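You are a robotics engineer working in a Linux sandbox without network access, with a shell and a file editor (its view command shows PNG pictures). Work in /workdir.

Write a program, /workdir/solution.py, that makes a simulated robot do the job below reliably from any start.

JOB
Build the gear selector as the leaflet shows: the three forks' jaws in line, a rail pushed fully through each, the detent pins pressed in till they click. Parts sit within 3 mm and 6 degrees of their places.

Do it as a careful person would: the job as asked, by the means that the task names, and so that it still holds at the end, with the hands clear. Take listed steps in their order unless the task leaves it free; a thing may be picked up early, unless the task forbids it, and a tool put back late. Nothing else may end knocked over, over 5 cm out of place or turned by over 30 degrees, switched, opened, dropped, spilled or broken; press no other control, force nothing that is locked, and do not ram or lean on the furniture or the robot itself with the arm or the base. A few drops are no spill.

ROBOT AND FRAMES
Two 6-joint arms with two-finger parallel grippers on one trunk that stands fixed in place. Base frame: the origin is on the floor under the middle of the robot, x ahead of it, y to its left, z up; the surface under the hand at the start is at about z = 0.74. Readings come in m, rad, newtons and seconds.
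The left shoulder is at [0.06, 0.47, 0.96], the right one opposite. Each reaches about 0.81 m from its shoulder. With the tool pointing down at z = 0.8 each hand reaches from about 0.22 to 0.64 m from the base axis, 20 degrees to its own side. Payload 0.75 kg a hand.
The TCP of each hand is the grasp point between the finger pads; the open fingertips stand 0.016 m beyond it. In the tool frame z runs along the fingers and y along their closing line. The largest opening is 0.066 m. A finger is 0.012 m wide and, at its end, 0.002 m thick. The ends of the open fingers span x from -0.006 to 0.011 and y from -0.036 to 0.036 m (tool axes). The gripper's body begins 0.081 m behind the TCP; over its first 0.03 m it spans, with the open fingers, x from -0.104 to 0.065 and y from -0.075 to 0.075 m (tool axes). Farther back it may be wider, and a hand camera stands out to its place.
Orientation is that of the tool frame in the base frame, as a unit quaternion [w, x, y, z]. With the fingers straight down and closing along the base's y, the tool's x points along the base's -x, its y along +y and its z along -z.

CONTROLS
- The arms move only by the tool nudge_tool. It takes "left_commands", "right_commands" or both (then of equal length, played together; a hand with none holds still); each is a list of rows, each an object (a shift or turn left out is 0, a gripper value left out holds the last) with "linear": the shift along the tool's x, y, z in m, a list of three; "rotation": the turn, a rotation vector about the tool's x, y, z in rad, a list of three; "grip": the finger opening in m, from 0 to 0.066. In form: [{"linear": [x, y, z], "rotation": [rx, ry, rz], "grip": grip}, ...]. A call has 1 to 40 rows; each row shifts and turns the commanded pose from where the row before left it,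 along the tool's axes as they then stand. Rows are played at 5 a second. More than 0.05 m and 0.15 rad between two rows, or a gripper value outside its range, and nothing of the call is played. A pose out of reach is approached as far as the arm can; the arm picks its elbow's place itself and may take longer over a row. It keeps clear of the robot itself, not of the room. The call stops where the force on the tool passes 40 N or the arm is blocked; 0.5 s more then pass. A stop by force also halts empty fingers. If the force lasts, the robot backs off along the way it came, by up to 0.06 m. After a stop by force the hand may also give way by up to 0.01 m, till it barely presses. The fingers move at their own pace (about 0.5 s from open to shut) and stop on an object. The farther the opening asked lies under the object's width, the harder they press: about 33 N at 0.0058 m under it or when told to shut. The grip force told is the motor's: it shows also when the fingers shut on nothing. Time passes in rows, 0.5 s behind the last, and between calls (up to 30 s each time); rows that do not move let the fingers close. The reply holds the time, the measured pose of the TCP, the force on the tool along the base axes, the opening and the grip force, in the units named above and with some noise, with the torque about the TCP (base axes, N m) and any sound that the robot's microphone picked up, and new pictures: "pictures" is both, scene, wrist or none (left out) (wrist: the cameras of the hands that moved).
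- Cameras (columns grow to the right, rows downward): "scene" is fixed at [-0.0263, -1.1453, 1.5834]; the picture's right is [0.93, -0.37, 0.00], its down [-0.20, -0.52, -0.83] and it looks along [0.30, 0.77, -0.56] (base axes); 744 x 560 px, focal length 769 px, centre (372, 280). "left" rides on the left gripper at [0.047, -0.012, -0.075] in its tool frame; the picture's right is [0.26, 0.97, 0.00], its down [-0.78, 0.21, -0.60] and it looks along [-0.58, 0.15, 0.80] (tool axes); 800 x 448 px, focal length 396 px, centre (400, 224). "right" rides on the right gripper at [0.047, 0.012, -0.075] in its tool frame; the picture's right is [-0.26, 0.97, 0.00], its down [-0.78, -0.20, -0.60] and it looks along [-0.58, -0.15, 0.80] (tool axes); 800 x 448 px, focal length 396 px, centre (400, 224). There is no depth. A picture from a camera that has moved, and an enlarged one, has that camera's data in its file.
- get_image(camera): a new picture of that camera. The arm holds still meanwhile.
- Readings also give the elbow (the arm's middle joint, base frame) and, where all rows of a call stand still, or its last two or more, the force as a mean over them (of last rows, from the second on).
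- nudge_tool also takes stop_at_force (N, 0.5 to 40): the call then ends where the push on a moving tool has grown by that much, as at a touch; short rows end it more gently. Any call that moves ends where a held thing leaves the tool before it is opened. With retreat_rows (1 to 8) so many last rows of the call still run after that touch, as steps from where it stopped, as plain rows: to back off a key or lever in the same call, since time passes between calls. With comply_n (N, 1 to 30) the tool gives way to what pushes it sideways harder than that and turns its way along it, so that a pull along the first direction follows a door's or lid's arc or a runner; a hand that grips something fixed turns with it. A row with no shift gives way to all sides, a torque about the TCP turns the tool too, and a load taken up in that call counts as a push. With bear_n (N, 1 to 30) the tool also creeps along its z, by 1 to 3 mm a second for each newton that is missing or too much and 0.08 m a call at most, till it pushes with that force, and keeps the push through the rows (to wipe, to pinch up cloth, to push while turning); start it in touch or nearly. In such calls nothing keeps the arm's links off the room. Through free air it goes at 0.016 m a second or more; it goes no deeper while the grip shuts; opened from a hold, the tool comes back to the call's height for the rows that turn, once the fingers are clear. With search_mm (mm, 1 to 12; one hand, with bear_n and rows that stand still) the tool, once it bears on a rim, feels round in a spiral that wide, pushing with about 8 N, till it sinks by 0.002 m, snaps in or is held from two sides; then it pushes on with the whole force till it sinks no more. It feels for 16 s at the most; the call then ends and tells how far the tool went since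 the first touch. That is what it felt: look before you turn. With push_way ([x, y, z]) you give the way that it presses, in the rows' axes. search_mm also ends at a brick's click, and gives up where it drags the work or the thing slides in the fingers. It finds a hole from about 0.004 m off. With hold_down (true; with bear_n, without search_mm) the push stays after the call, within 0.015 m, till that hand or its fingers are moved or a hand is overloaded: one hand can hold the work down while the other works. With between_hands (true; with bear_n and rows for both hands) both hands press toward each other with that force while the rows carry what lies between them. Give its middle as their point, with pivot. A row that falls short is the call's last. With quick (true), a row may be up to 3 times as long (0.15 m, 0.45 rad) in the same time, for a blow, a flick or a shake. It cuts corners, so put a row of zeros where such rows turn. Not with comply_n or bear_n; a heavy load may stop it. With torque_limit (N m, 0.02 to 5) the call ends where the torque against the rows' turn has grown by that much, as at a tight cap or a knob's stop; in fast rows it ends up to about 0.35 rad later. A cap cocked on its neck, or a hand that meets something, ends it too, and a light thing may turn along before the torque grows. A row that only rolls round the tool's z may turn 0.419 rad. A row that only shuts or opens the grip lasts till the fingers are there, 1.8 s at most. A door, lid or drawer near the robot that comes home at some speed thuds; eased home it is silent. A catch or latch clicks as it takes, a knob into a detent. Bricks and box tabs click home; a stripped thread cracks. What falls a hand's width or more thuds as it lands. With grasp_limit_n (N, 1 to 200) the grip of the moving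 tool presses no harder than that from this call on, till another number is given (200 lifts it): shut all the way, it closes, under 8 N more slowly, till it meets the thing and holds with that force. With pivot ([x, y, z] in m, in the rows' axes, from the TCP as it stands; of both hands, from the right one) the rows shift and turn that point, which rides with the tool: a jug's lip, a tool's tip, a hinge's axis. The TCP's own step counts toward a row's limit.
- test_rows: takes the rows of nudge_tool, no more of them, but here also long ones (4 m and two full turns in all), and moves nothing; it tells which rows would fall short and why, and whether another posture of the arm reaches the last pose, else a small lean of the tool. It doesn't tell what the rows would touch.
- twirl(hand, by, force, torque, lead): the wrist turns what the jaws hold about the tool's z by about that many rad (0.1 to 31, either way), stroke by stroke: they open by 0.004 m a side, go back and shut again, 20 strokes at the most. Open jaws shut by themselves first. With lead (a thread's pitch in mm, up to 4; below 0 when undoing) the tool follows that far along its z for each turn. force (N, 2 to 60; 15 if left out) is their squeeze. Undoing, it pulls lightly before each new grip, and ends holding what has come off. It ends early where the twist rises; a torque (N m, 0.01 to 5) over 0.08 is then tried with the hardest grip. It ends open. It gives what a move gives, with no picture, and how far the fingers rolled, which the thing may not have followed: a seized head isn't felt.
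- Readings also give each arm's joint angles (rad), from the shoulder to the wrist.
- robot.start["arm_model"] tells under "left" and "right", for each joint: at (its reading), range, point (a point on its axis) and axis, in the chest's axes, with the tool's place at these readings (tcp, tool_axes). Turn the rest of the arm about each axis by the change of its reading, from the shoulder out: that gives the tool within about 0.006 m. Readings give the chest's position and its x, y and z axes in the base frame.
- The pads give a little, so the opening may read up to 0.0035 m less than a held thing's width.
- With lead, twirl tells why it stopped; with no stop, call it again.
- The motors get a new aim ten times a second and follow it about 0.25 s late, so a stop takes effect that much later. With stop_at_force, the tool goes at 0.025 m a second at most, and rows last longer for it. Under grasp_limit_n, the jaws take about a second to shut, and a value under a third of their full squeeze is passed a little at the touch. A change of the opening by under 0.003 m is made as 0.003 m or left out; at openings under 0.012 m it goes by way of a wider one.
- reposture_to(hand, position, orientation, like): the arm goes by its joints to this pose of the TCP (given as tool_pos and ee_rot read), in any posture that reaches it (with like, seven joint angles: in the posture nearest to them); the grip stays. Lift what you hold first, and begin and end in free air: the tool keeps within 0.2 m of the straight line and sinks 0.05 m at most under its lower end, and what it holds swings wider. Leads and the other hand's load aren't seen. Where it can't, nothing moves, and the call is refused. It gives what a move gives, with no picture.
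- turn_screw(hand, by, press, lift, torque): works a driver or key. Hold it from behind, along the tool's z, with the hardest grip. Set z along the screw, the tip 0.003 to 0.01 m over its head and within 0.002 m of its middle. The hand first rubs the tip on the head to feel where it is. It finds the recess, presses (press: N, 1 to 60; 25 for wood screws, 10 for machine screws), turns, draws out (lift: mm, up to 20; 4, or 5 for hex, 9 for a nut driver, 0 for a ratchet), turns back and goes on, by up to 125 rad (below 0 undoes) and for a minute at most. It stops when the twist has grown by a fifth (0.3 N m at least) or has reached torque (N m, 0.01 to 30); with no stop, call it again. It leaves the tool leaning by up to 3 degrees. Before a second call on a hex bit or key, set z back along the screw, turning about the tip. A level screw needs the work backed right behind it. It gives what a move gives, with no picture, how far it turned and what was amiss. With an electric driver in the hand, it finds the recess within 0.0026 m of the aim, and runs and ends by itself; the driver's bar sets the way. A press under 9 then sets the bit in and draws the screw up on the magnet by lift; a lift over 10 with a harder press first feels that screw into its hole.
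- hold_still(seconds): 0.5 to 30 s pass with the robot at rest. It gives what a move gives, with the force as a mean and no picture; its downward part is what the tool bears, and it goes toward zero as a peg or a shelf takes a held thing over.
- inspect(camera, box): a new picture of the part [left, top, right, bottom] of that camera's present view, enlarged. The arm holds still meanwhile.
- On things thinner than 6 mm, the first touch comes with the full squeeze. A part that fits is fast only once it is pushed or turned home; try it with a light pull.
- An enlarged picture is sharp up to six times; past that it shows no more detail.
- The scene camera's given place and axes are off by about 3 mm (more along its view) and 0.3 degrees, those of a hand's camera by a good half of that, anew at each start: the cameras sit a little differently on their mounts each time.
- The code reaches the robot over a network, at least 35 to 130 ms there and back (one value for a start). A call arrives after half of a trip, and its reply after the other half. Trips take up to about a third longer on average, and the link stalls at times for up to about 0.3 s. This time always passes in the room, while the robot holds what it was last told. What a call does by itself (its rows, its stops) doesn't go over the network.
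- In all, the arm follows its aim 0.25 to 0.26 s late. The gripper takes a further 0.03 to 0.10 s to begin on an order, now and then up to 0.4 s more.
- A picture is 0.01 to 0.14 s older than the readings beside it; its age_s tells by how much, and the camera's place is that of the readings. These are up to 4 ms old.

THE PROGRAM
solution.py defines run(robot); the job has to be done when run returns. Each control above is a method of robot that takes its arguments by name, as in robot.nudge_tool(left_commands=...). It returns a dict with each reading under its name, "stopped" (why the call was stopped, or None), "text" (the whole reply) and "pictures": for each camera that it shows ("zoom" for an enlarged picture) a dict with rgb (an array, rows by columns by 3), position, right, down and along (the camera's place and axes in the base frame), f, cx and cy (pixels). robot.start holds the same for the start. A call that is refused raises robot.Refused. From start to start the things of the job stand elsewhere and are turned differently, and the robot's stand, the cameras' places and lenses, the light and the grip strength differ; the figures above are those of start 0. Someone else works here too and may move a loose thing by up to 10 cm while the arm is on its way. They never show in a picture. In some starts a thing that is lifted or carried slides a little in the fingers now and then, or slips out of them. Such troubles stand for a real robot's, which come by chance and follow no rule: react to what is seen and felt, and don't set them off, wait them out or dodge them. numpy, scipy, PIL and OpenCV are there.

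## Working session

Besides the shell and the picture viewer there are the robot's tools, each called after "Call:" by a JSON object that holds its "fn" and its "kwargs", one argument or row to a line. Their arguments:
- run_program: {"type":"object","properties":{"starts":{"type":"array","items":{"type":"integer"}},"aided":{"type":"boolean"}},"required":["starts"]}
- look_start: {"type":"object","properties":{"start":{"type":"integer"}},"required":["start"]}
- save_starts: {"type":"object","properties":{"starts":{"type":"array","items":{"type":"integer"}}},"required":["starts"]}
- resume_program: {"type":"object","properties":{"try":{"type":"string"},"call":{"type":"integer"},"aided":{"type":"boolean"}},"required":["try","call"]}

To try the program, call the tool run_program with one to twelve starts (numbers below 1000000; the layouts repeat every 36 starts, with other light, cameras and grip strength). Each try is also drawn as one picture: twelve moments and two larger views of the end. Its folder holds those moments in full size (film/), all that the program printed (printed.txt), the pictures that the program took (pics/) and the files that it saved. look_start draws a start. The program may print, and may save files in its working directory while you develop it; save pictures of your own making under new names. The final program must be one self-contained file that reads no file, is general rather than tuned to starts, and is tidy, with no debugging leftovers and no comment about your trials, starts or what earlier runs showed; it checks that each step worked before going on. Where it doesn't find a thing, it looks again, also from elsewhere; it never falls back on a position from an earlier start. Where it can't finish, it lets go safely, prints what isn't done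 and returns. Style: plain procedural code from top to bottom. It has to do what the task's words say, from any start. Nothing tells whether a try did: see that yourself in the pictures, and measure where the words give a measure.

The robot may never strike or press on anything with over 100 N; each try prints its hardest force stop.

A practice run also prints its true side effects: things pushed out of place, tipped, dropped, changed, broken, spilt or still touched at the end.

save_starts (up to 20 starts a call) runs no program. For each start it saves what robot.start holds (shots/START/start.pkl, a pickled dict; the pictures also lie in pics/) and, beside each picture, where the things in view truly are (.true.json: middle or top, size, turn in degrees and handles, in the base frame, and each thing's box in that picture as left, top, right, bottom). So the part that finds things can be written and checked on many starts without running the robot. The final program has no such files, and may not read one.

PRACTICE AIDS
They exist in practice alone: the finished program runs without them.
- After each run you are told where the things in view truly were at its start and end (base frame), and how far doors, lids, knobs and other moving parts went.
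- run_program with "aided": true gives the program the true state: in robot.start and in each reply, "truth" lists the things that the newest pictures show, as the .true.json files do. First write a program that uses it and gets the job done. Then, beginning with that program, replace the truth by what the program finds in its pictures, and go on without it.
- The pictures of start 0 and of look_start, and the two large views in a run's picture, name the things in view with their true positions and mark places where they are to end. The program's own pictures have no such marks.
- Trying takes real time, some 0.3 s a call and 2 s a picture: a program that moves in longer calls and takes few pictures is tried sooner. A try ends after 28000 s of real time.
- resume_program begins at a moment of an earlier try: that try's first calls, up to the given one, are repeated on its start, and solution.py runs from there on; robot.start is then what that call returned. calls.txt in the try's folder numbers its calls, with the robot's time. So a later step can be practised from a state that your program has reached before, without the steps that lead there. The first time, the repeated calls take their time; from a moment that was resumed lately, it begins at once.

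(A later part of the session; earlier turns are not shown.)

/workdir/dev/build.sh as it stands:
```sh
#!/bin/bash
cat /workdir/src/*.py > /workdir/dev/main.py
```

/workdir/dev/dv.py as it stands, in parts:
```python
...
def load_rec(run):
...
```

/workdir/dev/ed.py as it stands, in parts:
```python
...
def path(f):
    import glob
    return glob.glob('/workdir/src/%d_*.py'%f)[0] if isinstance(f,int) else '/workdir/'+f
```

```bash
cd /workdir; cat src/30_vision.py; cat dev/lg.sh dev/ed.py dev/t43.py
```

```text
# ------------------------------------------------------------------------------------------------ vision

def make_view(camera, picture):
    """A picture with what is known of its camera, and with the arms as they stood."""
    rgb = picture["rgb"].astype(np.float32)
    red, green, blue = rgb.transpose(2, 0, 1)
    shades = np.dstack([rgb.mean(2), 1.5 * (red - green), blue - (red + green) / 2])
    view = Record(camera=camera, rgb=picture["rgb"], shades=cv2.GaussianBlur(shades, (0, 0), 0.6), f=picture["f"],
                  centre=np.array([picture["cx"], picture["cy"]]), size=np.array(rgb.shape[1::-1]),
                  told=told_pose(picture), grain=None, maps=None)
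    if camera in HANDS:
        view.reading = solve_joints(camera, view.told @ inv(S.mount[camera]))
    if S.base is not None:
        view.T, view.readings = predict_camera(view)[0], {hand: arm.reading for hand, arm in S.arm.items()}
        view.arms = np.concatenate([arm_boxes(hand) for hand in HANDS])
        view.arms[:, 4] += 1.5
        view.arms = view.arms[[box_distance(view.T[:3, 3], b[None]) > 1 for b in view.arms]]
    return view


def told_pose(picture):
    axes = np.c_[picture["right"], picture["down"], picture["along"]]
    return pose(1000 * np.array(picture["position"]), Rotation.from_matrix(axes).as_matrix())


def project(view, points):
    """Pixels and depths of world points."""
    inside = (points - view.T[:3, 3]) @ view.T[:3, :3]
    return view.centre + view.f * inside[..., :2] / np.maximum(inside[..., 2:], 1.0), inside[..., 2]


def pixel_rays(view, pixels):
    flat = (np.asarray(pixels, float) - view.centre) / view.f
    return unit(np.concatenate([flat, np.ones(flat.shape[:-1] + (1,))], -1) @ view.T[:3, :3].T)


def in_picture(view, pixels, depths):
    return (depths > 25) & ((pixels > 4) & (pixels < view.size - 4)).all(-1)


def shown_edges(model, T, view, screens=None):
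    """The edge samples of a model at T that a view should show, with their pixels and normals there."""
    edges = model.edges
    eye = carry(inv(T), view.T[:3, 3])
    sight = unit(eye - edges[:, 0])
    first, second = (sight * edges[:, 2]).sum(1), (sight * edges[:, 3]).sum(1)
    outline = first * second <= 0
    faced = np.where(edges[:, 5, 0] > 0, outline, (np.maximum(first, second) > 0.15) | (first == 0))
    faced &= abs((sight * edges[:, 1]).sum(1)) < 0.97
    edges, outline = edges[faced], outline[faced]
    points = carry(T, edges[:, 0])
    pixels, depths = project(view, points)
    keep = in_picture(view, pixels, depths)
    if screens is not None:
        lifted = edges[keep, 0] + 0.5 * (edges[keep, 2] + edges[keep, 3])
        keep[keep] = ~(hidden(lifted, eye, model.screens) | hidden(carry(T, lifted), view.T[:3, 3], screens))
    edges, points, pixels = edges[keep], points[keep], pixels[keep]
    normals = unit(project(view, points + 0.1 * edges[:, 1] @ T[:3, :3].T)[0] - pixels)[:, ::-1] * (1, -1)
    bright, outward = (np.sign(((project(view, points + 0.1 * side @ T[:3, :3].T)[0] - pixels) * normals).sum(1).round(6))
                       for side in (edges[:, 4], edges[:, 2] + edges[:, 3]))
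    return Record(points=edges[:, 0], pixels=pixels, normals=normals, bright=bright, outward=outward * outline[keep],
                  weight=np.where(outline[keep], 1.0, 0.5), scale=view.f / depths[keep])


def find_edges(view, shown, reach):
    """How far along its normal the likeliest edge lies from each sample, in pixels, and how clear it is."""
    step = max(0.5, reach / 16)
    offsets = np.arange(-reach - 2 * step, reach + 2.01 * step, step)
    across = shown.pixels[:, None] + offsets[:, None] * shown.normals[:, None] - 0.5
    profile = 0
    for aside in (-1.2, 0, 1.2):
        spots = (across + aside * max(1, step) * shown.normals[:, None, ::-1] * (1, -1)).astype(np.float32)
        profile = profile + cv2.remap(view.shades, spots, None, cv2.INTER_LINEAR, borderMode=cv2.BORDER_REPLICATE) / 3
    change = profile[:, 2:] - profile[:, :-2]
    slope = norm(change, axis=2)
    slope[shown.bright[:, None] * change[..., 0] < -0.5 * slope] = 0
    peak = (slope[:, 1:-1] >= slope[:, :-2]) & (slope[:, 1:-1] > slope[:, 2:])
    contrast = slope[:, 1:-1] / (profile[:, 2:-2, 0] + 40) / min(1, 2 * step)
    clear = peak * contrast ** 2 / (contrast ** 2 + 0.05 ** 2) * np.sqrt(np.minimum(contrast / 0.3, 1))
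    best = np.argmax(clear * np.exp(-1.5 * (offsets[2:-2] / reach) ** 2), 1)
    rows = np.arange(len(best))
    before, top, after = (slope[rows, best + k] for k in range(3))
    between = np.clip(0.5 * (before - after) / np.minimum(before - 2 * top + after, -1e-6), -1, 1)
    return offsets[best + 2] + step * between, clear[rows, best]


def fit(model, T, views, belief, screens, reaches, slack=0.01):
    """Moves a model from T onto the edges that the views show; belief is the information held about T.

    Each view may be off sideways by about the slack, and may show things a little fat or thin. Gives the
    pose, the information that the views add, and for each view the edge found and the edge looked for.
    """
    start, faults = T, np.zeros((len(views), 3))
    information, found, sought = np.zeros((6, 6)), np.zeros(len(views)), np.zeros(len(views))
    for reach in reaches:
        matches = []
        for k, view in enumerate(views):
            shown = shown_edges(model, T, view, np.concatenate([screens, view.arms]))
            if len(shown.points) >= 8:
                shown.effects = np.c_[shown.normals, shown.outward] * shown.scale[:, None]
                shown.pixels = shown.pixels + (shown.effects @ faults[k])[:, None] * shown.normals
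                shown.reach = max(2.5, reach * np.median(shown.scale))
                offsets, shown.clear = find_edges(view, shown, shown.reach)
                matches.append((k, shown, (shown.pixels * shown.normals).sum(1) + offsets))
        for _ in range(3):
            information, pull, found, sought, ties = np.zeros((6, 6)), np.zeros(6), 0 * found, 0 * sought, []
            for k, shown, target in matches:
                into = inv(views[k].T) @ T
                inside = carry(into, shown.points)
                flat = inside[:, :2] / inside[:, 2:]
                miss = target - ((views[k].centre + views[k].f * flat) * shown.normals).sum(1)
                slope = views[k].f / inside[:, 2:] * np.c_[shown.normals, -(shown.normals * flat).sum(1)] @ into[:3, :3]
                J = np.c_[slope, np.cross(shown.points, slope), shown.effects]
                rest = (miss - shown.effects @ faults[k]) / shown.reach
                weight = shown.weight * shown.clear / (1 + (rest / 0.3) ** 2)
                weight *= min(1, 40 / max(weight.sum(), 1)) / (0.5 ** 2 + (0.25 * shown.scale) ** 2)
                A = J.T @ (np.c_[J, miss] * weight[:, None])
                tie = np.linalg.solve(A[6:, 6:9] + np.diag(np.array([slack, slack, 0.15]) ** -2), np.delete(A[6:], (6, 7, 8), 1))
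                information += A[:6, :6] - A[:6, 6:9] @ tie[:, :6]
                pull += A[:6, 9] - A[:6, 6:9] @ tie[:, 6]
                found[k], sought[k] = shown.weight @ (shown.clear * np.exp(-0.5 * (rest / 0.45) ** 2)), shown.weight.sum()
                ties.append((k, tie))
            step = np.linalg.solve(information + belief, pull + belief @ to_twist(inv(T) @ start))
            T = T @ from_twist(step)
            for k, tie in ties:
                faults[k] = tie @ np.r_[-step, 1]
    return Record(T=T, information=information, found=found, sought=sought, count=sought.sum(),
                  quality=found.sum() / max(sought.sum(), 1))


def believe(*spreads):
    """The information about a pose whose shifts (mm) and turns (degrees) are known so well."""
    return np.diag(1 / (np.array(spreads) * (1, 1, 1, DEG, DEG, DEG)) ** 2)


def grain(view):
    """The direction of the edges about each pixel, as a vector of twice their normal's angle."""
    if view.grain is None:
        smooth = cv2.GaussianBlur(view.shades, (0, 0), 0.7)
        gx, gy = cv2.Sobel(smooth, -1, 1, 0) / 8, cv2.Sobel(smooth, -1, 0, 1) / 8
        doubled = np.dstack([(gx * gx - gy * gy).sum(2), 2 * (gx * gy).sum(2)])
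        size = norm(doubled, axis=2) + 1e-6
        contrast = size / (smooth[..., 0] + 40) ** 2
        view.grain = cv2.GaussianBlur(doubled * (contrast / (contrast + 0.03 ** 2) / size)[..., None], (0, 0), 1.5).astype(np.float16)
    return view.grain


def agreement(view, pixels, normals):
    """How well the picture's edges at these pixels lie across these normals, from -1 to 1."""
    spots = np.clip(pixels, 0, view.size - 1).astype(int)
    there = grain(view)[spots[..., 1], spots[..., 0]] * in_picture(view, pixels, np.inf)[..., None]
    return there[..., 0] * (normals[..., 0] ** 2 - normals[..., 1] ** 2) + there[..., 1] * 2 * normals.prod(-1)


# ------------------------------------------------------------------------------------------- calibration
# The unknown errors: the base's place in the world, each arm's joint offsets, each camera's seat.

JOINT_ERRORS = {"left": slice(6, 12), "right": slice(12, 18)}
CAMERA_ERRORS = {"left": slice(18, 24), "right": slice(24, 30), "scene": slice(30, 36)}
ERROR_SPREADS = np.r_[15, 15, 1.5, 3e-4, 3e-4, 0.03, [0.04] * 12, ([2.0] * 3 + [0.004] * 3) * 2, 4, 4, 8, [0.006] * 3]
MODEL_SLACK = np.diag(np.repeat([0.25, 0.0008], 3) ** 2)


def predict_camera(view):
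    """A view's world pose by the calibration, and how a change of each error would move it."""
    J = np.zeros((6, len(S.errors)))
    J[:, :6] = np.eye(6)
    T = view.told
    if view.camera in HANDS:
        frames = links(view.camera, view.reading + S.errors[JOINT_ERRORS[view.camera]])
        J[:, JOINT_ERRORS[view.camera]] = adjoint(S.base) @ joint_twists(frames)
        T = frames[-1] @ S.mount[view.camera]
    T = S.base @ T @ from_twist(S.errors[CAMERA_ERRORS[view.camera]])
    J[:, CAMERA_ERRORS[view.camera]] = adjoint(T)
    return T, J


def calibrate():
    """Solves for the errors from all the views that were placed against the fixtures."""
    for _ in range(4):
        information = np.diag(ERROR_SPREADS ** -2.0)
        pull = -information @ S.errors
        for fix in S.fixes:
            T, J = predict_camera(fix)
            miss = to_twist(fix.T @ inv(T))
            weight = fix.weight / (1 + miss @ fix.weight @ miss / 30) if fix.used else fix.weight
            fix.used = True
            information += J.T @ weight @ J
            pull += J.T @ weight @ miss
        S.covariance = inv(information)
        S.errors = S.errors + S.covariance @ pull
        S.base = from_twist(S.errors[:6]) @ S.first_base


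def swing_onto_fixtures(view, reach=70):
    """Turns a view whose aim is only roughly known till the fixtures' edges meet the picture's."""
    field = np.pad(grain(view).astype(np.float32), ((reach, reach), (reach, reach), (0, 0)))
    start, best = view.T, (0, view.T)
    for roll, closer in product(np.arange(-6, 7, 2) * DEG, (-10, 0, 10)):
        view.T = start @ shift(z=closer) @ turn(2, roll)
        shown = shown_edges(FIXTURES, np.eye(4), view, view.arms)
        score = np.zeros((2 * reach + 1, 2 * reach + 1), np.float32)
        for (x, y), (a, b) in zip(shown.pixels[::2].astype(int), shown.normals[::2]):
            score += field[y:y + len(score), x:x + len(score)] @ np.float32([a * a - b * b, 2 * a * b])
        if score.max() > best[0]:
            middle = shown.pixels.mean(0)
            moved = middle + np.unravel_index(score.argmax(), score.shape)[::-1] - reach
            swing = np.cross(pixel_rays(view, moved), pixel_rays(view, middle)) @ view.T[:3, :3]
            best = (score.max(), view.T @ from_twist(np.r_[NOTHING, swing]))
    view.T = best[1]


def localise(view, keep=False):
    """Places a view against the fixtures if it shows enough of them, and adds it to the calibration."""
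    predicted, J = predict_camera(view)
    covariance = J @ S.covariance @ J.T + 4 * MODEL_SLACK
    doubt = np.sqrt(np.trace(covariance[:3, :3]))
    if doubt > 6 and view.camera in HANDS:
        swing_onto_fixtures(view)
    reaches = (8, 6, 4, 3, 2, 1.2, 0.8) if doubt > 3 else (2.5, 1.5, 0.8)
    result = fit(FIXTURES, np.eye(4), [view], inv(covariance), part_screens(), reaches)
    view.quality, view.count = result.quality, result.count
    view.placed = result.count >= 60 and result.quality >= 0.3
    if not view.placed:
        view.T = predicted
        return view
    view.T = inv(result.T) @ view.T
    weight = inv(inv(result.information + believe(1e3, 1e3, 1e3, 90, 90, 90)) + MODEL_SLACK)
    S.fixes.append(Record(camera=view.camera, told=view.told, reading=getattr(view, "reading", None), T=view.T,
                          weight=weight, used=False))
    if not keep:
        calibrate()
    return view


def find_housing(picture):
    """Seeks the fixtures over the whole bench in the scene picture, and starts the calibration there."""
    view = make_view("scene", picture)
    view.T, best = view.told, (0, None)
    shifts = np.array([(x, y, 0) for x in np.arange(-180, 181, 4.0) for y in np.arange(-280, 281, 4.0)])
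    for yaw in np.arange(-12, 13, 3) * DEG:
        T = shift(420, 0, BENCH_HEIGHT) @ turn(2, yaw)
        shown = shown_edges(FIXTURES, T, view, np.zeros((0, 5, 3)))
        score = sum(agreement(view, project(view, point + shifts)[0], normal)
                    for point, normal in zip(carry(T, shown.points[::9]), shown.normals[::9]))
        if score.max() > best[0]:
            best = (score.max(), pose(shifts[score.argmax()]) @ T)
    S.base = S.first_base = inv(best[1])
    S.errors, S.covariance, S.fixes = np.zeros(36), np.diag(ERROR_SPREADS ** 2), []
    return localise(make_view("scene", picture))


def part_screens(but=None):
    return np.concatenate([np.zeros((0, 5, 3))] + [carry_boxes(part.T, MODELS[part.kind].screens)
                                                    for part in S.parts if part is not but])


#!/bin/bash
# brief log of a run
grep -v "view call\|  step\|measure_held\|  refit\| grip \|take_hold left\|^part" /workdir/runs/$1*/log.txt | cut -c1-${2:-130}
def sub(f,a,b,cnt=1):
    f=path(f); s=open(f).read(); assert a in s,(f,a); open(f,'w').write(s.replace(a,b,cnt))
def cut(f,a,b,new):
    f=path(f); s=open(f).read(); i=s.index(a); j=s.index(b,i+1) if b else len(s); open(f,'w').write(s[:i]+new+s[j:])
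def path(f):
    import glob
    return glob.glob('/workdir/src/%d_*.py'%f)[0] if isinstance(f,int) else '/workdir/'+f
# planner only: walks through the job, teleporting parts
from dv import *
for n in map(int,sys.argv[1:]):
    fake_state(n); t0=time.process_time(); out=[]
    for step in range(24):
        todo=open_places()
        if not todo: break
        m=M.next_move(todo[0][0])
        if m is None:
            out.append('FAIL %s %s'%(todo[0][0].kind,[(middle_of(p).round().tolist(),len(holds_at(resting(p.kind,p.T),p,TAKING))) for p in S.parts if p.kind==todo[0][0].kind and not p.done])); break
        m.part.T=m.station.T if m.station.home else m.leave.T; m.part.relayed=not m.station.home
        out.append('%s%s%s%.0f'%(m.part.kind[0],m.take.hand[0],'' if m.station.home else '~',m.cost))
    print(n,'cpu %d'%(time.process_time()-t0),' '.join(out),flush=True)
```

```bash
cd /workdir; export OMP_NUM_THREADS=1 OPENBLAS_NUM_THREADS=1; bash dev/build.sh; (cd dev; nohup python t43.py $(seq 0 35) > ../tmp/t43_all.txt 2>&1 &); grep -h "felt" runs/03[0-2]*/log.txt | cut -c1-220 | head -50; grep -c "MOVE.*pin" runs/032*/log.txt
```

```text
 felt 1200 stopped in row 3 (left hand): it sank and bears again, or is held from two sides; the commanded pose is now the measured one ['the left tool went since the first touch: [-0.0002, 0.0013, -0.0063]'] [-4.  3.  3
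 felt 1330 stopped in row 3 (left hand): it sank and bears again, or is held from two sides; the commanded pose is now the measured one ['the left tool went since the first touch: [0.0004, 0.0001, -0.0058]'] [0. 0. 1.]
 felt 1504 stopped in row 3 (right hand): it sank and bears again, or is held from two sides; the commanded pose is now the measured one ['the right tool went since the first touch: [0.0006, 0.0002, -0.0049]'] [-2. -0.  
 felt 1221 stopped in row 3 (right hand): it sank and bears again, or is held from two sides; the commanded pose is now the measured one ['the right tool went since the first touch: [0.0001, 0.0003, -0.005]'] [-1.  4.  4
 felt 1417 stopped in row 3 (right hand): it sank and bears again, or is held from two sides; the commanded pose is now the measured one ['the right tool went since the first touch: [-0.0003, 0.0002, -0.0059]'] [-1.  1. 
 felt 1601 stopped in row 3 (left hand): it sank and bears again, or is held from two sides; the commanded pose is now the measured one ['the left tool went since the first touch: [0.0002, -0.0005, -0.0064]'] [-2.  4.  2
 felt 1462 stopped in row 3 (left hand): it sank and bears again, or is held from two sides; the commanded pose is now the measured one ['the left tool went since the first touch: [-0.0001, 0.0, -0.0064]'] [-1. -1.  4.]
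 felt 1151 None ['the right tool went since the first touch: [-0.0009, -0.0004, -0.0045]'] [7. 2. 5.]
 felt 1317 stopped in row 3 (right hand): it sank and bears again, or is held from two sides; the commanded pose is now the measured one ['the right tool went since the first touch: [-0.0002, -0.0003, -0.0053]'] [-0.  0.
 felt 1521 stopped in row 3 (left hand): it sank and bears again, or is held from two sides; the commanded pose is now the measured one ['the left tool went since the first touch: [-0.0005, 0.0009, -0.0055]'] [0. 1. 1.]
 felt 1054 stopped in row 3 (left hand): it sank and bears again, or is held from two sides; the commanded pose is now the measured one ['the left tool went since the first touch: [0.0004, -0.0001, -0.0053]'] [-3.  2.  3
 felt 1166 stopped in row 3 (left hand): it sank and bears again, or is held from two sides; the commanded pose is now the measured one ['the left tool went since the first touch: [-0.0005, 0.0008, -0.0077]'] [-2.  2.  2
 felt 1333 stopped in row 3 (left hand): it sank and bears again, or is held from two sides; the commanded pose is now the measured one ['the left tool went since the first touch: [-0.0002, 0.0023, -0.0076]'] [-2.  3.  2
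 felt 1161 stopped in row 3 (left hand): it sank and bears again, or is held from two sides; the commanded pose is now the measured one ['the left tool went since the first touch: [-0.0004, 0.0005, -0.0053]'] [0. 0. 2.]
 felt 1323 stopped in row 3 (left hand): it sank and bears again, or is held from two sides; the commanded pose is now the measured one ['the left tool went since the first touch: [0.0, 0.0001, -0.0055]'] [-2.  2.  3.]
 felt 1491 None ['the left tool went since the first touch: [-0.0002, 0.0004, -0.0024]'] [-1.  6.  7.]
 felt 1068 stopped in row 3 (left hand): it sank and bears again, or is held from two sides; the commanded pose is now the measured one ['the left tool went since the first touch: [0.0005, -0.0006, -0.0063]'] [-1.  3.  0
 felt 1227 stopped in row 3 (left hand): it sank and bears again, or is held from two sides; the commanded pose is now the measured one ['the left tool went since the first touch: [-0.0007, -0.0001, -0.0058]'] [-3.  2.  
 felt 1402 stopped in row 3 (right hand): it sank and bears again, or is held from two sides; the commanded pose is now the measured one ['the right tool went since the first touch: [-0.0003, -0.0003, -0.0069]'] [-4. -4.
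 felt 1006 stopped in row 3 (left hand): it sank and bears again, or is held from two sides; the commanded pose is now the measured one ['the left tool went since the first touch: [-0.0003, 0.0013, -0.0061]'] [-3.  4.  1
 felt 1112 stopped in row 3 (left hand): it sank and bears again, or is held from two sides; the commanded pose is now the measured one ['the left tool went since the first touch: [-0.0007, -0.0001, -0.0073]'] [0. 1. 1.]
 felt 1279 None ['the right tool went since the first touch: [-0.0003, -0.0007, -0.006]'] [ 4. -2. 10.]
 felt 1183 stopped in row 3 (left hand): it sank and bears again, or is held from two sides; the commanded pose is now the measured one ['the left tool went since the first touch: [0.0003, -0.0005, -0.0052]'] [-3.  4.  3
 felt 1305 stopped in row 3 (left hand): it sank and bears again, or is held from two sides; the commanded pose is now the measured one ['the left tool went since the first touch: [-0.0001, 0.0003, -0.0053]'] [-2.  3.  2
 felt 1473 stopped in row 3 (left hand): it sank and bears again, or is held from two sides; the commanded pose is now the measured one ['the left tool went since the first touch: [0.0006, 0.0013, -0.0041]'] [-3.  5.  6.
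 felt 1158 None ['the left tool went since the first touch: [-0.0002, -0.0006, -0.0069]'] [1. 1. 6.]
 felt 1324 stopped in row 3 (right hand): it sank and bears again, or is held from two sides; the commanded pose is now the measured one ['the right tool went since the first touch: [0.0003, 0.0002, -0.0053]'] [-1. -6.  
runs/032_start117/log.txt:6
runs/032_start118/log.txt:5
runs/032_start119/log.txt:4
runs/032_start120/log.txt:6
runs/032_start123/log.txt:0
runs/032_start125/log.txt:5
runs/032_start126/log.txt:4
runs/032_start127/log.txt:4
runs/032_start128/log.txt:6
runs/032_start131/log.txt:0
```

```bash
cd /workdir; grep -n "felt" runs/032_start127/log.txt | cut -c1-200; awk '/MOVE.*pin/{c++} c>=1' runs/032_start127/log.txt | grep -v "view call" | cut -c1-150 | head -120
```

```text
845: felt 1183 stopped in row 3 (left hand): it sank and bears again, or is held from two sides; the commanded pose is now the measured one ['the left tool went since the first touch: [0.0003, -0.0005
948: felt 1305 stopped in row 3 (left hand): it sank and bears again, or is held from two sides; the commanded pose is now the measured one ['the left tool went since the first touch: [-0.0001, 0.0003
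1086: felt 1473 stopped in row 3 (left hand): it sank and bears again, or is held from two sides; the commanded pose is now the measured one ['the left tool went since the first touch: [0.0006, 0.0013
MOVE 1125 pin l c3.7(1.3+2.5) w18 tilt 44/45 cpu 217
  refit 1129 pin q 0.54 n 130 doubt 0.85 [0.4 0.  0.1 0.1 0.8 0. ] l0.54
    step 1130 behind 0.0 left 31.2 side [ 0.6 -0.3  0.6] rot [ 1. -9. -1.] F [-4.  3.  4.] 
    step 1131 behind 0.0 left 27.2 side [-0.3  1.2 -0.6] rot [-0. -2.  7.] F [-4.  2.  3.] 
    step 1132 behind 0.0 left 22.9 side [0.3 0.4 0.2] rot [-1. -1.  6.] F [-4.  3.  3.] 
    step 1133 behind 0.0 left 19.2 side [-0.6 -0.4 -0.5] rot [-1.  1.  6.] F [-4.  3.  3.] 
    step 1134 behind 0.0 left 15.0 side [-0.2 -0.7 -0. ] rot [-1.  1.  5.] F [-3.  2.  4.] 
    step 1135 behind 0.0 left 11.3 side [-0.3 -1.  -0. ] rot [-2.  1.  6.] F [-4.  2.  4.] 
    step 1136 behind 0.0 left 6.8 side [-0.5 -0.4 -0.4] rot [-1.  2.  4.] F [-3.  2.  4.] 
    step 1137 behind 0.0 left 2.4 side [ 0.5 -0.3  0.6] rot [-0.  0.  5.] F [-4.  2.  3.] 
    step 1138 behind 0.0 left 0.4 side [0.8 0.3 0.7] rot [-1.  1.  7.] F [-2.  2.  4.] 
    step 1139 behind 0.0 left -0.4 side [0.3 0.2 0.3] rot [-4.  2.  8.] F [-2.  2.  4.] 
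 crept 1139 take_hold left -0.4
 grip 1140 left 0 -> 16.5
  measure_held 1148 pin q 0.58 n 66 doubt 0.70 [-3.8  0.4  4.4  0.1  4.1 -0.1] l0.58
  measure_held 1152 pin q 0.50 n 144 doubt 0.44 [ 0.3  0.3 -3.7  1.3  1.9 -1.5] l0.50 r0.51
  measure_held 1156 pin q 0.50 n 235 doubt 0.39 [ 0.   0.3 -0.   0.5 -0.2 -0.7] l0.49 r0.52 r0.50
  measure_held 1160 pin q 0.50 n 320 doubt 0.37 [-0.   0.1 -0.   0.1 -0.1 -0.2] l0.48 r0.50 r0.49 r0.52
  measure_held 1168 pin q 0.49 n 136 doubt 0.41 [ 1.7 -0.3 -0.8 -0.6 -3.8  0.4] l0.50 s0.48
  measure_held 1172 pin q 0.57 n 215 doubt 0.32 [ 0.2 -0.8  0.3 -1.4 -0.5  1.4] l0.55 s0.53 r0.63
    step 1174 behind 0.0 left 7.6 side [-2.2 -0.9  0. ] rot [ 3. 10. -2.] F [-2.  2.  2.] 
    step 1175 behind 0.0 left 4.6 side [-2.6 -0.5  0. ] rot [ 4. 12. -4.] F [-4.  4.  2.] 
    step 1176 behind 0.0 left -0.1 side [-1.5  1.2  0. ] rot [ 6. 15. -5.] F [-6.  5.  2.] 
    step 1177 behind 0.0 left -0.1 side [ 0.3 -0.3  0. ] rot [ 4. 12. -3.] F [-8.  6.  0.] 
 crept 1177 feed_in left -0.1
    step 1178 behind 0.0 left 8.7 side [0.  0.1 0. ] rot [ 6. 13. -4.] F [-6.  6.  2.] 
    step 1179 behind 0.0 left 6.5 side [-0.2  0.1  0. ] rot [ 6. 14. -5.] F [-4.  3.  3.] 
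    step 1180 behind 0.0 left 6.9 side [ 0.2 -0.6  0. ] rot [ 1. 11. -7.] F [1. 0. 1.] 
    step 1181 behind 1.3 left 5.3 side [ 0.1 -0.3  0. ] rot [ 2. 12. -7.] F [-4.  5.  5.] 
    step 1182 behind 1.0 left 5.2 side [ 0.1 -0.3  0. ] rot [ 0. 14. -6.] F [-4.  6.  5.] 
 crept 1182 feed_in left 5.2
 felt 1183 stopped in row 3 (left hand): it sank and bears again, or is held from two sides; the commanded pose is now the measured one ['the left too
 grip 1186 left 28 -> 27.6
  refit 1197 pin q 0.59 n 104 doubt 1.54 [-0.1  1.  -1.1  0.1 -2.2  0. ] r0.59
  refit 1197 pin q 0.30 n 88 doubt 1.75 [-1.2  1.5  3.8 12.   0.2 89.2] r0.30
  refit 1197 pin q 0.38 n 100 doubt 1.63 [-0.3  1.1  1.  -5.1 -1.8 89.3] r0.38
  refit 1197 pin q 0.59 n 104 doubt 1.53 [-0.3  1.2 -1.3 -1.6 -1.8 89.4] r0.59
  refit 1197 pin q 0.59 n 104 doubt 1.54 [-0.2  1.1 -1.2 -1.6 -1.8 89.4] r0.59
  refit 1201 pin q 0.66 n 203 doubt 0.43 [-1.  -0.8  0.8 -0.1 -0.  -0. ] r0.58 r0.74
  refit 1201 pin q 0.53 n 190 doubt 0.47 [-0.5 -0.3  4.2  0.6  0.1  0. ] r0.37 r0.69
  refit 1201 pin q 0.56 n 179 doubt 0.45 [-0.7 -0.5  2.7 -1.3  1.7  0. ] r0.35 r0.80
  refit 1201 pin q 0.66 n 202 doubt 0.43 [-1.  -0.8  0.8 -0.1 -0.1 -0. ] r0.58 r0.74
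  refit 1201 pin q 0.66 n 203 doubt 0.43 [-1.  -0.8  0.8 -0.1 -0.1 -0. ] r0.59 r0.74
  refit 1205 pin q 0.69 n 299 doubt 0.35 [-0.1 -0.   0.  -0.   0.1 -0. ] r0.58 r0.74 r0.74
  refit 1205 pin q 0.58 n 288 doubt 0.37 [0.5 0.5 3.2 0.5 0.4 0. ] r0.37 r0.70 r0.68
  refit 1205 pin q 0.62 n 282 doubt 0.37 [ 0.2  0.3  1.8 -1.2  1.5  0. ] r0.36 r0.80 r0.74
  refit 1205 pin q 0.69 n 298 doubt 0.35 [-0.1 -0.   0.  -0.   0.1  0. ] r0.58 r0.74 r0.74
  refit 1205 pin q 0.69 n 298 doubt 0.35 [-0.1 -0.   0.  -0.   0.1  0. ] r0.58 r0.74 r0.74
 examined 1205 pin [38.5 69.4 67.8] [-0.01  0.03 -1.  ] short 5.812276780506352 [ 0.7 -0.9  5.8]
PRESS_PIN 1212
    step 1216 behind 0.0 left 20.8 side [-0.4  0.2  0. ] rot [-2. -3.  3.] F [3. 3. 3.] 
    step 1217 behind 0.0 left 18.9 side [0.  0.7 0. ] rot [-0. -5.  4.] F [1. 2. 4.] 
    step 1218 behind 0.2 left 14.8 side [-0.8 -0.2  0. ] rot [-2. -4.  5.] F [2. 2. 3.] 
    step 1219 behind 0.0 left 12.9 side [-0.5  0.2  0. ] rot [-1. -4.  5.] F [1. 2. 3.] 
    step 1220 behind 0.0 left 9.2 side [-0.3  0.3  0. ] rot [-1. -4.  7.] F [1. 1. 2.] 
    step 1221 behind 0.0 left 5.0 side [-0.5 -0.3  0. ] rot [-4. -0.  2.] F [-0. -1.  3.] 
    step 1222 behind 0.0 left 2.8 side [-0.1 -0.6  0. ] rot [-5.  0.  1.] F [-0. -0.  2.] 
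    step 1223 behind 0.0 left 0.1 side [-0.  -0.3  0. ] rot [-5.  0.  2.] F [-3. -2.  2.] 
 crept 1223 press_pin left 0.1
    step 1224 behind 0.0 left 1.1 side [0.1 0.1 0. ] rot [-4. -0.  2.] F [-0.  1.  3.] 
    step 1225 behind 0.0 left 0.3 side [0.6 0.3 0. ] rot [-2. -2.  2.] F [0. 1. 6.] 
    step 1226 behind 0.8 left 0.2 side [0.7 0.5 0. ] rot [-1. -3.  2.] F [-1.  0.  5.] 
    step 1227 behind 1.9 left -0.3 side [0.6 1.9 0. ] rot [ 3. -6.  3.] F [ 4.  7. 12.] 
    step 1228 behind 2.4 left -0.5 side [0.3 1.8 0. ] rot [ 5. -7.  3.] F [ 6.  8. 12.] 
 crept 1228 press_pin left -0.5
    lean 1229 [35.6 71.9 76.7] F [ 3.  5. 16.] lag [ -1. -13.  -2.   1.   8.   2.] q [  857.   862.   977.   -87.  1175. -2215.]
    lean 1230 [35.4 71.8 76.6] F [ -9. -10.  14.] lag [ -2. -24.  -1.   2.   9.   4.] q [  856.   861.   979.   -83.  1173. -2213.]
    lean 1231 [34.7 71.3 74.3] F [ 2.  2. 18.] lag [ -2. -37.   1.  -1.  -2.   4.] q [  857.   861.   986.   -84.  1168. -2213.]
  SOUND 1232 heard: snap
    lean 1232 [34.7 70.9 72.2] F [-3. -1. 19.] lag [ -2. -44.  -0.  -4.  -2.   6.] q [  857.   865.   986.   -86.  1167. -2211.]
  refit 1242 pin q 0.76 n 100 doubt 1.20 [ 0.4  0.4  3.7  1.8 -1.9  0. ] r0.76
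  refit 1242 pin q 0.78 n 98 doubt 1.20 [ 0.7  0.5  4.9  2.5 -1.3 -0. ] r0.78
  refit 1242 pin q 0.77 n 99 doubt 1.20 [ 0.6  0.4  4.3  2.1 -1.7 -0. ] r0.77
  refit 1242 pin q 0.74 n 98 doubt 1.20 [ 0.5  0.4  3.8  2.2 -1.6 -0. ] r0.74
  refit 1242 pin q 0.74 n 98 doubt 1.20 [ 0.5  0.4  3.9  2.3 -1.6 -0. ] r0.74
  refit 1246 pin q 0.70 n 190 doubt 0.43 [ 0.2  0.   0.3 -0.9 -0.9 -0. ] r0.77 r0.63
  refit 1246 pin q 0.70 n 190 doubt 0.43 [ 0.2  0.   0.3 -0.9 -0.9  0. ] r0.77 r0.63
  refit 1246 pin q 0.70 n 190 doubt 0.43 [ 0.2  0.   0.2 -0.9 -0.9  0. ] r0.77 r0.63
  refit 1246 pin q 0.70 n 190 doubt 0.43 [ 0.2  0.   0.2 -0.9 -0.9  0. ] r0.78 r0.63
  refit 1246 pin q 0.70 n 190 doubt 0.43 [ 0.2  0.   0.3 -0.9 -0.9  0. ] r0.77 r0.63
  refit 1250 pin q 0.70 n 288 doubt 0.36 [-0.1 -0.   0.  -0.1  0.1  0. ] r0.77 r0.63 r0.71
  refit 1250 pin q 0.70 n 288 doubt 0.36 [-0.1 -0.   0.1 -0.1  0.1  0. ] r0.77 r0.63 r0.71
  refit 1250 pin q 0.71 n 288 doubt 0.36 [-0.1 -0.   0.  -0.1  0.1  0. ] r0.77 r0.63 r0.71
  refit 1250 pin q 0.71 n 288 doubt 0.36 [-0.1 -0.  -0.  -0.1  0.1  0. ] r0.77 r0.63 r0.71
  refit 1250 pin q 0.70 n 288 doubt 0.36 [-0.1 -0.   0.  -0.1  0.1  0. ] r0.77 r0.63 r0.71
 examined 1250 pin [38.  69.7 62.8] [ 0.02  0.   -1.  ] short 0.81162522931848 [-0.3 -0.3  0.8]
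MOVE 1257 pin l c4.0(0.6+3.3) w18 tilt 15/75 cpu 238
  refit 1261 pin q 0.59 n 117 doubt 0.92 [ 0.9 -0.2  0.3  0.1  1.  -0. ] l0.59
    play taken up
    step 1263 behind 0.0 left 33.7 side [-1.1  1.4  0.4] rot [ 2.  4. -2.] F [-3.  2.  1.] 
    step 1264 behind 0.0 left 33.2 side [ 0.5 -0.4 -0.1] rot [-3. -5. -3.] F [ 1. -1.  2.] 
    step 1265 behind 0.9 left 31.1 side [ 1.3 -0.6 -0.3] rot [-5. -8. -2.] F [ 3. -0.  3.] 
    step 1266 behind 1.7 left 25.0 side [-0.1  0.2  0. ] rot [-3. -5. -2.] F [ 3. -2.  2.] 
    step 1267 behind 0.0 left 23.0 side [ 0.2 -0.3 -0.1] rot [-4. -8. -2.] F [ 3. -2.  2.] 
    step 1268 behind 1.0 left 16.9 side [0.  0.9 0. ] rot [ 2.  0. -1.] F [-2.  2.  3.] 
    step 1269 behind 0.0 left 13.4 side [-0.6  0.3  0.2] rot [ 4.  5. -3.] F [-4.  2.  2.] 
    step 1270 behind 0.0 left 9.7 side [ 0.3  0.1 -0.1] rot [ 4.  4. -2.] F [-1.  2.  2.] 
    step 1271 behind 0.0 left 6.7 side [ 1.3 -0.2 -0.3] rot [ 3.  3. -2.] F [ 1. -0.  2.] 
    step 1272 behind 0.0 left 1.4 side [ 0.8 -0.2 -0.2] rot [ 2.  4. -1.] F [ 5. -2.  3.] 
    step 1273 behind 0.0 left -1.1 side [-0.4  0.2  0.1] rot [ 5.  7. -1.] F [ 4. -1.  2.] 
 crept 1273 take_hold left -1.1
 grip 1274 left 0 -> 16.5
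  measure_held 1283 pin q 0.59 n 71 doubt 0.86 [-0.3 -0.6 -1.8  0.1  3.7 -0.5] l0.59 s0.58
  measure_held 1287 pin q 0.67 n 117 doubt 0.39 [-0.4  0.2  0.8 -0.1 -3.7  0.5] l0.57 s0.97 r0.73
  measure_held 1292 pin q 0.67 n 169 doubt 0.32 [-1.1  0.1  0.5 -0.   0.8  0.1] l0.69 s0.00 r0.71 r0.60
    step 1294 behind 0.0 left 9.8 side [-1.4 -0.9  0. ] rot [ 3.  1. -4.] F [-5.  5.  3.] 
    step 1295 behind 0.0 left 7.9 side [-1.1 -0.9  0. ] rot [ 1.  1. -6.] F [-6.  5.  3.] 
    step 1296 behind 0.2 left 5.5 side [-0.4  0.2  0. ] rot [ 0.  2. -6.] F [-5.  3.  4.] 
    step 1297 behind 0.0 left 2.4 side [-0.8  0.9  0. ] rot [ 1.  0. -8.] F [-4.  4.  3.] 
    step 1298 behind 0.0 left -1.0 side [-0.7  0.9  0. ] rot [ 1.  1. -7.] F [-6.  5.  3.] 
    step 1299 behind 0.0 left -1.0 side [0.3 0.  0. ] rot [-1. -1. -6.] F [-5.  4.  4.] 
 crept 1299 feed_in left -1.0
    step 1300 behind 0.0 left 7.7 side [0.3 0.  0. ] rot [ 0.  1. -7.] F [-6.  4.  4.] 
    step 1301 behind 0.0 left 6.0 side [ 0.1 -0.2  0. ] rot [-2. -1. -7.] F [-6.  4.  4.] 
    step 1302 behind 0.0 left 5.3 side [ 0.2 -0.3  0. ] rot [-4. -1. -7.] F [-4.  5.  5.] 
    step 1303 behind 0.9 left 4.8 side [ 0.2 -0.6  0. ] rot [-7. -0. -7.] F [-7.  7.  6.] 
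    step 1304 behind 2.1 left 3.7 side [ 0.2 -0.7  0. ] rot [-9.  2. -6.] F [-8.  9.  8.] 
 crept 1304 feed_in left 3.7
 felt 1305 stopped in row 3 (left hand): it sank and bears again, or is held from two sides; the commanded pose is now the measured one ['the left too
 grip 1308 left 28 -> 27.6
```

```bash
cd /workdir; sed -n 1055,1110p runs/032_start127/log.txt | grep -v "view call" | cut -c1-170; python3 - <<'E'
import sys; sys.path.insert(0,'dev')
from dv import *
d=load_rec('032_start127')
for i in range(1471,1479):
    n,k,r=d['calls'][i]
    print(i,n,{a:(b if 'commands' not in a else [ {x:np.round(y,4).tolist() for x,y in row.items()} for row in b][:3]) for a,b in k.items()}, r.get('t'), r.get('left_tool_pos'), r.get('left_ee_rot'), r.get('left_ft_force'), r.get('left_opening'))
E
```

```text
  refit 1437 pin q 0.59 n 118 doubt 0.81 [-0.3 -0.3 -0.9  1.  -1.9  0. ] l0.59
    step 1438 behind 0.0 left 32.6 side [-0.3 -0.3  0.4] rot [1. 4. 0.] F [-4.  4.  3.] 
    step 1439 behind 0.0 left 28.3 side [-0.5 -0.6  0.7] rot [-2.  6. -0.] F [-3.  4.  3.] 
    step 1440 behind 0.0 left 24.7 side [-1.7 -0.   0.6] rot [-2.  4. -1.] F [-3.  4.  3.] 
    step 1441 behind 0.0 left 20.5 side [-0.9  0.6 -0.3] rot [-1.  5. -1.] F [-3.  4.  4.] 
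    step 1442 behind 0.0 left 15.4 side [ 0.7  0.7 -0.9] rot [-1.  5. -1.] F [-3.  4.  3.] 
    step 1443 behind 0.0 left 11.5 side [ 0.6  0.2 -0.5] rot [-2.  6. -0.] F [-3.  5.  3.] 
    step 1444 behind 0.0 left 7.3 side [ 0.1  0.2 -0.2] rot [-2.  4. -0.] F [-3.  4.  3.] 
    step 1445 behind 0.0 left 3.7 side [ 0.2 -0.3  0.2] rot [-2.  4. -1.] F [-3.  4.  4.] 
    step 1446 behind 0.0 left -0.6 side [-0.8  0.4 -0.1] rot [-2.  5. -1.] F [-3.  4.  4.] 
    step 1447 behind 0.0 left -0.9 side [-0.5  0.2 -0. ] rot [-3.  5. -1.] F [-4.  4.  3.] 
 crept 1447 take_hold left -0.9
 grip 1448 left 0 -> 16.5
  measure_held 1457 pin q 0.94 n 41 doubt 0.76 [ 0.9  0.6 -1.3 -0.3  0.4 -0.2] l0.94 s0.93
  measure_held 1461 pin q 0.74 n 128 doubt 0.35 [-0.1 -0.   0.2  0.3  0.   0.2] l0.93 s0.91 r0.60
    step 1463 behind 0.0 left 8.1 side [-0.6  3.   0. ] rot [1. 3. 0.] F [-1.  3.  2.] 
    step 1464 behind 0.0 left 1.6 side [-0.3  2.4  0. ] rot [6. 5. 2.] F [-4.  9.  1.] 
    step 1465 behind 0.0 left -0.5 side [0.1 1.4 0. ] rot [7. 6. 3.] F [-3.  8.  1.] 
    step 1466 behind 0.0 left -0.1 side [0.8 0.3 0. ] rot [4. 4. 2.] F [-5.  8.  1.] 
 crept 1466 feed_in left -0.1
    step 1467 behind 0.0 left 10.2 side [ 1.1 -0.1  0. ] rot [3. 3. 2.] F [-2.  5.  1.] 
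    step 1468 behind 0.5 left 8.5 side [ 1.2 -0.1  0. ] rot [3. 4. 3.] F [-3.  5.  1.] 
    step 1469 behind 0.0 left 6.9 side [ 1.1 -0.7  0. ] rot [3. 4. 2.] F [-2.  5.  2.] 
    step 1470 behind 0.0 left 5.4 side [ 1.5 -1.4  0. ] rot [-1.  2.  3.] F [-2.  4.  1.] 
    step 1471 behind 0.0 left 5.2 side [ 2.1 -2.5  0. ] rot [-6. -1.  4.] F [ 0. -2.  4.] 
    step 1472 behind 1.6 left 5.2 side [ 2.2 -2.5  0. ] rot [-7. -7.  5.] F [ 1. -3. 11.] 
 crept 1472 feed_in left 5.2
 felt 1473 stopped in row 3 (left hand): it sank and bears again, or is held from two sides; the commanded pose is now the measured one ['the left tool went since the fir
 grip 1476 left 28 -> 28.5
  refit 1487 pin q 0.16 n 137 doubt 0.90 [-1.7  2.4 -3.3  6.7 -2.  -0. ] s0.16 r0.17
  refit 1487 pin q 0.29 n 177 doubt 0.63 [ -4.8   0.8   6.4  -6.3  26.2 155.3] s0.18 r0.35
  refit 1487 pin q 0.29 n 178 doubt 0.63 [ -4.6   0.9   5.4  -5.8  25.8 155.4] s0.22 r0.34
  refit 1487 pin q 0.29 n 140 doubt 0.73 [ -4.5   1.5   4.1  -4.3  19.2 156.3] s0.26 r0.32
  refit 1487 pin q 0.25 n 139 doubt 0.97 [ -4.6   1.5  -2.2  -5.5  -5.6 157.6] s0.20 r0.31
  refit 1491 pin q 0.25 n 277 doubt 0.42 [-0.3  0.4 -0.2  0.2  8.8 -0. ] s0.28 r0.34 r0.14
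  refit 1491 pin q 0.23 n 224 doubt 0.62 [ -0.1   0.    1.9 -14.7  -1.5  -0.5] s0.22 r0.30 r0.19
  refit 1491 pin q 0.24 n 235 doubt 0.57 [  0.1  -0.2  -0.2 -14.8  -3.2  -0.2] s0.29 r0.29 r0.17
  refit 1491 pin q 0.17 n 240 doubt 0.49 [  0.1  -1.4  -1.4 -27.8  -1.1  -1.2] s0.16 r0.31 r0.08
  refit 1491 pin q 0.23 n 235 doubt 0.57 [  0.3  -0.5  -0.2 -16.5  -3.9  -0.2] s0.30 r0.26 r0.16
TROUBLE in examine 1491 the pin isn't where it was
SURVEY 1492
  refit 1515 pin q 0.27 n 261 doubt 0.53 [-0.6  0.5 -0.1 -0.5 -1.1  0. ] s0.33 r0.22
  refit 1515 pin q 0.59 n 237 doubt 0.42 [ -5.3   5.3   7.  104.1   7.   61.2] s0.60 r0.59
1471 nudge_tool {'left_commands': [{'linear': [-0.0016, -0.0004, 0.0014], 'rotation': [-0.0, -0.0, -0.0]}, {}]} 2374.1 [0.3755, -0.037, 0.8262] [0.064, 0.954, -0.168, 0.24] [0.5, -2.0, 4.2] 0.0165
1472 nudge_tool {'left_commands': [{'linear': [-0.0021, -0.0008, 0.0011], 'rotation': [-0.0, -0.0, -0.0]}, {}]} 2375.1 [0.3755, -0.037, 0.8261] [0.064, 0.953, -0.168, 0.242] [0.6, -3.2, 10.7] 0.0165
1473 nudge_tool {'left_commands': [{}, {}, {}], 'bear_n': 9, 'search_mm': 3, 'push_way': [np.float64(-0.4760736047556777), np.float64(-0.04819350638454752), np.float64(0.8780838848295175)]} 2389.9 [0.376, -0.0356, 0.8217] [0.062, 0.951, -0.17, 0.252] [-3.4, 5.1, 5.5] 0.0165
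1474 reposture_to {'hand': 'left', 'position': [np.float64(0.3760057466768703), np.float64(-0.03558363949354607), np.float64(0.821742917482211)], 'like': [np.float64(1.1214364445521496), np.float64(0.766642432976429), np.float64(0.0), np.float64(1.2904259443267887), np.float64(-0.507089674272169), np.float64(0.7347211870597111), np.float64(-2.0537262545211687)], 'orientation': [np.float64(0.061495116482002725), np.float64(0.9505412893910925), np.float64(-0.1700029211914241), np.float64(0.25256408018157805)]} 2390.7 [0.3759, -0.0356, 0.8216] [0.061, 0.951, -0.17, 0.253] [-1.6, 2.2, 8.2] 0.0165
1475 nudge_tool {'left_commands': [{'linear': [0.0127, 0.0043, -0.0138], 'rotation': [-0.0199, 0.026, -0.0085]}, {}]} 2391.7 [0.3759, -0.0355, 0.8217] [0.061, 0.95, -0.17, 0.254] [1.8, -5.3, -0.5] 0.0165
1476 nudge_tool {'left_commands': [{'grip': 0.028}, {}, {}]} 2392.9 [0.3764, -0.0354, 0.822] [0.06, 0.95, -0.169, 0.256] [2.0, -3.9, 0.5] 0.0285
1477 nudge_tool {'left_commands': [{'linear': [0.0048, 0.0013, -0.009], 'rotation': [-0.0063, 0.0106, -0.0027]}, {'linear': [0.0003, -0.0002, -0.0061], 'rotation': [0.0, 0.0, -0.0]}, {'linear': [-0.0001, 0.0, -0.0059], 'rotation': [0.0, 0.0, -0.0]}]} 2395.9 [0.3468, -0.0245, 0.8731] [0.062, 0.949, -0.173, 0.256] [4.6, -8.3, -2.5] 0.0285
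1478 nudge_tool {'left_commands': [{'linear': [0.008, -0.0082, -0.0013], 'rotation': [-0.0014, 0.0049, -0.0365]}, {'linear': [0.01, -0.0156, -0.0046], 'rotation': [0.017, -0.0011, -0.0671]}, {'linear': [0.016, -0.0212, -0.0069], 'rotation': [0.0168, 0.0026, -0.1009]}]} 2403.8 [0.2224, 0.5576, 1.0706] [0.281, -0.237, 0.927, 0.07] [4.2, 0.5, 3.9] 0.0285
```

```bash
cd /workdir; cat tmp/t43_all.txt; cat dev/drop.py dev/t64.py
```

```text
# my own quasi-static model of dropped parts, to test the planner on
from dv import *
from scipy.optimize import nnls
def skin(kind):
    m=MODELS[kind]
    if kind=='rail': return np.array([(r*np.cos(a),r*np.sin(a),z) for z,r in [(0,8),(1.5,9),(12,9),(24,9)]+[(z,6) for z in np.arange(27,220,2.5)]+[(225,3.5)] for a in np.arange(12)*30*DEG])
    if kind=='pin': return np.array([(r*np.cos(a),r*np.sin(a),z) for z,r in ((0,8),(1,9),(6,9),(12,9),(15,6),(19,6),(23.5,6),(27.5,1)) for a in np.arange(24)*15*DEG])
    return m.edges[:,0]
def com(kind):
    b=MODELS[kind].boxes; w=b[:,4].prod(1); return w@b[:,3]/w.sum()
def settle(kind,T,boxes,mu=.3):
    P,c=skin(kind),com(kind); I=((P-c)**2).sum(1).mean()*.5; still=0
    for step in range(1500):
        W=carry(T,P); C=carry(T,c)
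        near=boxes[[box_distance(W[::7],b[None]).min()<16 for b in boxes]] if step%8==0 else near
        A=np.diag([1,1,1,I,I,I.item()]); g=np.r_[0,0,-1.,0,0,0]; x=g
        if len(near):
            d=box_distance(W,near); k=np.argsort(d)[:60]; k=k[d[k]<2.5]
            if len(k):
                n=unit(np.array([box_distance(W[k]+.05*e,near)-box_distance(W[k]-.05*e,near) for e in np.eye(3)]).T); r=W[k]-C
                J=np.c_[n,np.cross(r,n)]; tch=d[k]<.15
                for ri,ni in zip(r[tch],n[tch]):
                    B=(np.eye(3)-np.outer(ni,ni))@np.c_[np.eye(3),-np.cross(np.eye(3),ri)]; A=A+mu*10/tch.sum()*B.T@B
                L=inv(np.linalg.cholesky(A)); G=L@J.T; h=L@g; lo=-np.maximum(d[k],-.3)
                lam=np.zeros(len(k)); Q=G.T@G+1e-4*np.eye(len(k)); R=np.linalg.cholesky(Q).T
                lam=nnls(R,np.linalg.solve(R.T,lo-G.T@h),maxiter=2000)[0]; x=L.T@(h+G@lam)
        s=max(norm(x[:3])+norm(x[3:])*np.sqrt(I)*2,1e-9); x=x*min(1,1.2/s) if s>.12 else x
        T=pose(x[:3])@about(C,x[3:])@T
        still=still+1 if s<.06 else 0
        if still>8: break
    return T
def stage(n,k):
    fake_state(n); S.started=True
    for place in PLACES[:k]:
        p=next(p for p in S.parts if p.kind==place.kind and not p.done); p.T=place.T; p.done=True
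    for p in S.parts: p.exact=True
def make(seed):
    R=np.random.default_rng(seed); n=int(R.choice([n for n in range(36) if n not in(10,20)])); k=seed%9; stage(n,k); place=PLACES[k]
    c=loose_parts(place.kind); part=c[R.integers(len(c))]; kind=part.kind
    goal=carry(pose(-place.run*place.way)@place.T,MODELS[kind].middle); u=R.uniform(0,1)
    at=(1-u)*middle_of(part)+u*goal+R.normal(0,25,3); at[2]=0
    if kind=='rail': a=np.arctan2(part.T[1,2],part.T[0,2]); a+=u*((np.pi/2-a+np.pi)%(2*np.pi)-np.pi)+R.normal(0,.2); O=along_z(NOTHING,(np.cos(a),np.sin(a),R.normal(0,.15)),Z)
    elif kind=='pin' or R.random()<.5: O=pose(R=Rotation.random(random_state=seed).as_matrix())
    else: O=from_twist(np.r_[0,0,0,R.normal(0,.3,2),0])@turn(2,R.uniform(0,6.3))
    T=pose(at)@O@pose(-MODELS[kind].middle)
    boxes=np.concatenate([FIXTURES.boxes,carry_boxes(S.base,ROOM[:2]),leaflet_boxes()]+[carry_boxes(p.T,MODELS[p.kind].boxes*np.array([1,1,1,1,1])[:,None]) for p in S.parts if p is not part])
    T=shift(z=260)@T
    while box_distance(carry(T,skin(kind)[::3]),boxes).min()>8: T=shift(z=-5)@T
    return dict(seed=seed,n=n,k=k,i=[p is part for p in S.parts].index(True),T=settle(kind,T,boxes))
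def load(c):
    stage(c['n'],c['k']); part=S.parts[c['i']]; part.T=c['T']; return part
if __name__=='__main__':
    out=[make(s) for s in range(int(sys.argv[1]),int(sys.argv[2]))]
    pickle.dump(out,open('/workdir/tmp/drops%s.pkl'%sys.argv[1],'wb'))
    for c in out[:9]:
        p=load(c); print(c['seed'],p.kind,middle_of(p).round(),p.T[2,:3].round(2),'gap %.1f'%gap_under(p.kind,p.T,p))
# planner on dropped parts:  a b | list of seeds
from drop import *
from multiprocessing import Pool
C=sum((pickle.load(open(f,'rb')) for f in sorted(glob.glob('/workdir/tmp/drops*.pkl'))),[]); C={c['seed']:c for c in C}
def walk(seed):
    c=C[seed]; part=load(c); place=PLACES[c['k']]; t=time.process_time(); out=[]; pos=middle_of(part).round().astype(int).tolist(); up=part.T[2,:3].round(1).tolist()
    if is_in_a_place(part): return seed,True,'in place'
    others=[p for p in loose_parts(part.kind) if p is not part]
    # let the dropped part be the last of its kind that is left
    last=max(k for k,p in enumerate(PLACES) if p.kind==part.kind); ok=False; nt=len(takes_of(part))
    for step in range(14):
        todo=open_places()
        if part.done: ok=True; break
        m=M.next_move(todo[0][0])
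        if m is None: out.append('FAIL'); break
        m.part.T=m.station.T if m.station.home else m.leave.T; m.part.relayed=not m.station.home
        out.append('%s%s%s%.0f'%(m.part.kind[0].upper() if m.part is part else m.part.kind[0],m.take.hand[0],'' if m.station.home else '~',m.cost))
    return seed,ok,'%s k%d %s up %s takes %d cpu %d %s'%(part.kind[:3],c['k'],pos,up,nt,time.process_time()-t,' '.join(out))
if __name__=='__main__':
    seeds=list(range(int(sys.argv[2]),int(sys.argv[3]))) if sys.argv[1]=='r' else list(map(int,sys.argv[1:]))
    bad=[]
    with Pool(2) as P:
        for seed,ok,text in P.imap_unordered(walk,seeds):
            if not ok: bad.append(seed)
            if not ok or sys.argv[1]!='r': print(seed,text,flush=True)
    print('failed',len(bad),'of',len(seeds),':',*sorted(bad))
```

```bash
cd /workdir; sleep 60; cat tmp/t43_all.txt; ps aux | grep t43 | head -3
```

```text
0 cpu 56 cl3 sl5 cl~6 cr3 rr1 rr1 rl~7 rr1 pl3 pr4 pr~8 pr3
1 cpu 53 cl3 sl3 cl3 rr1 rr2 rr~6 rr1 pl4 pl~7 pl3 pl~10 pl3
agent    10374  0.0  0.0   4320  2652 ?        S    04:48   0:00 grep t43
```

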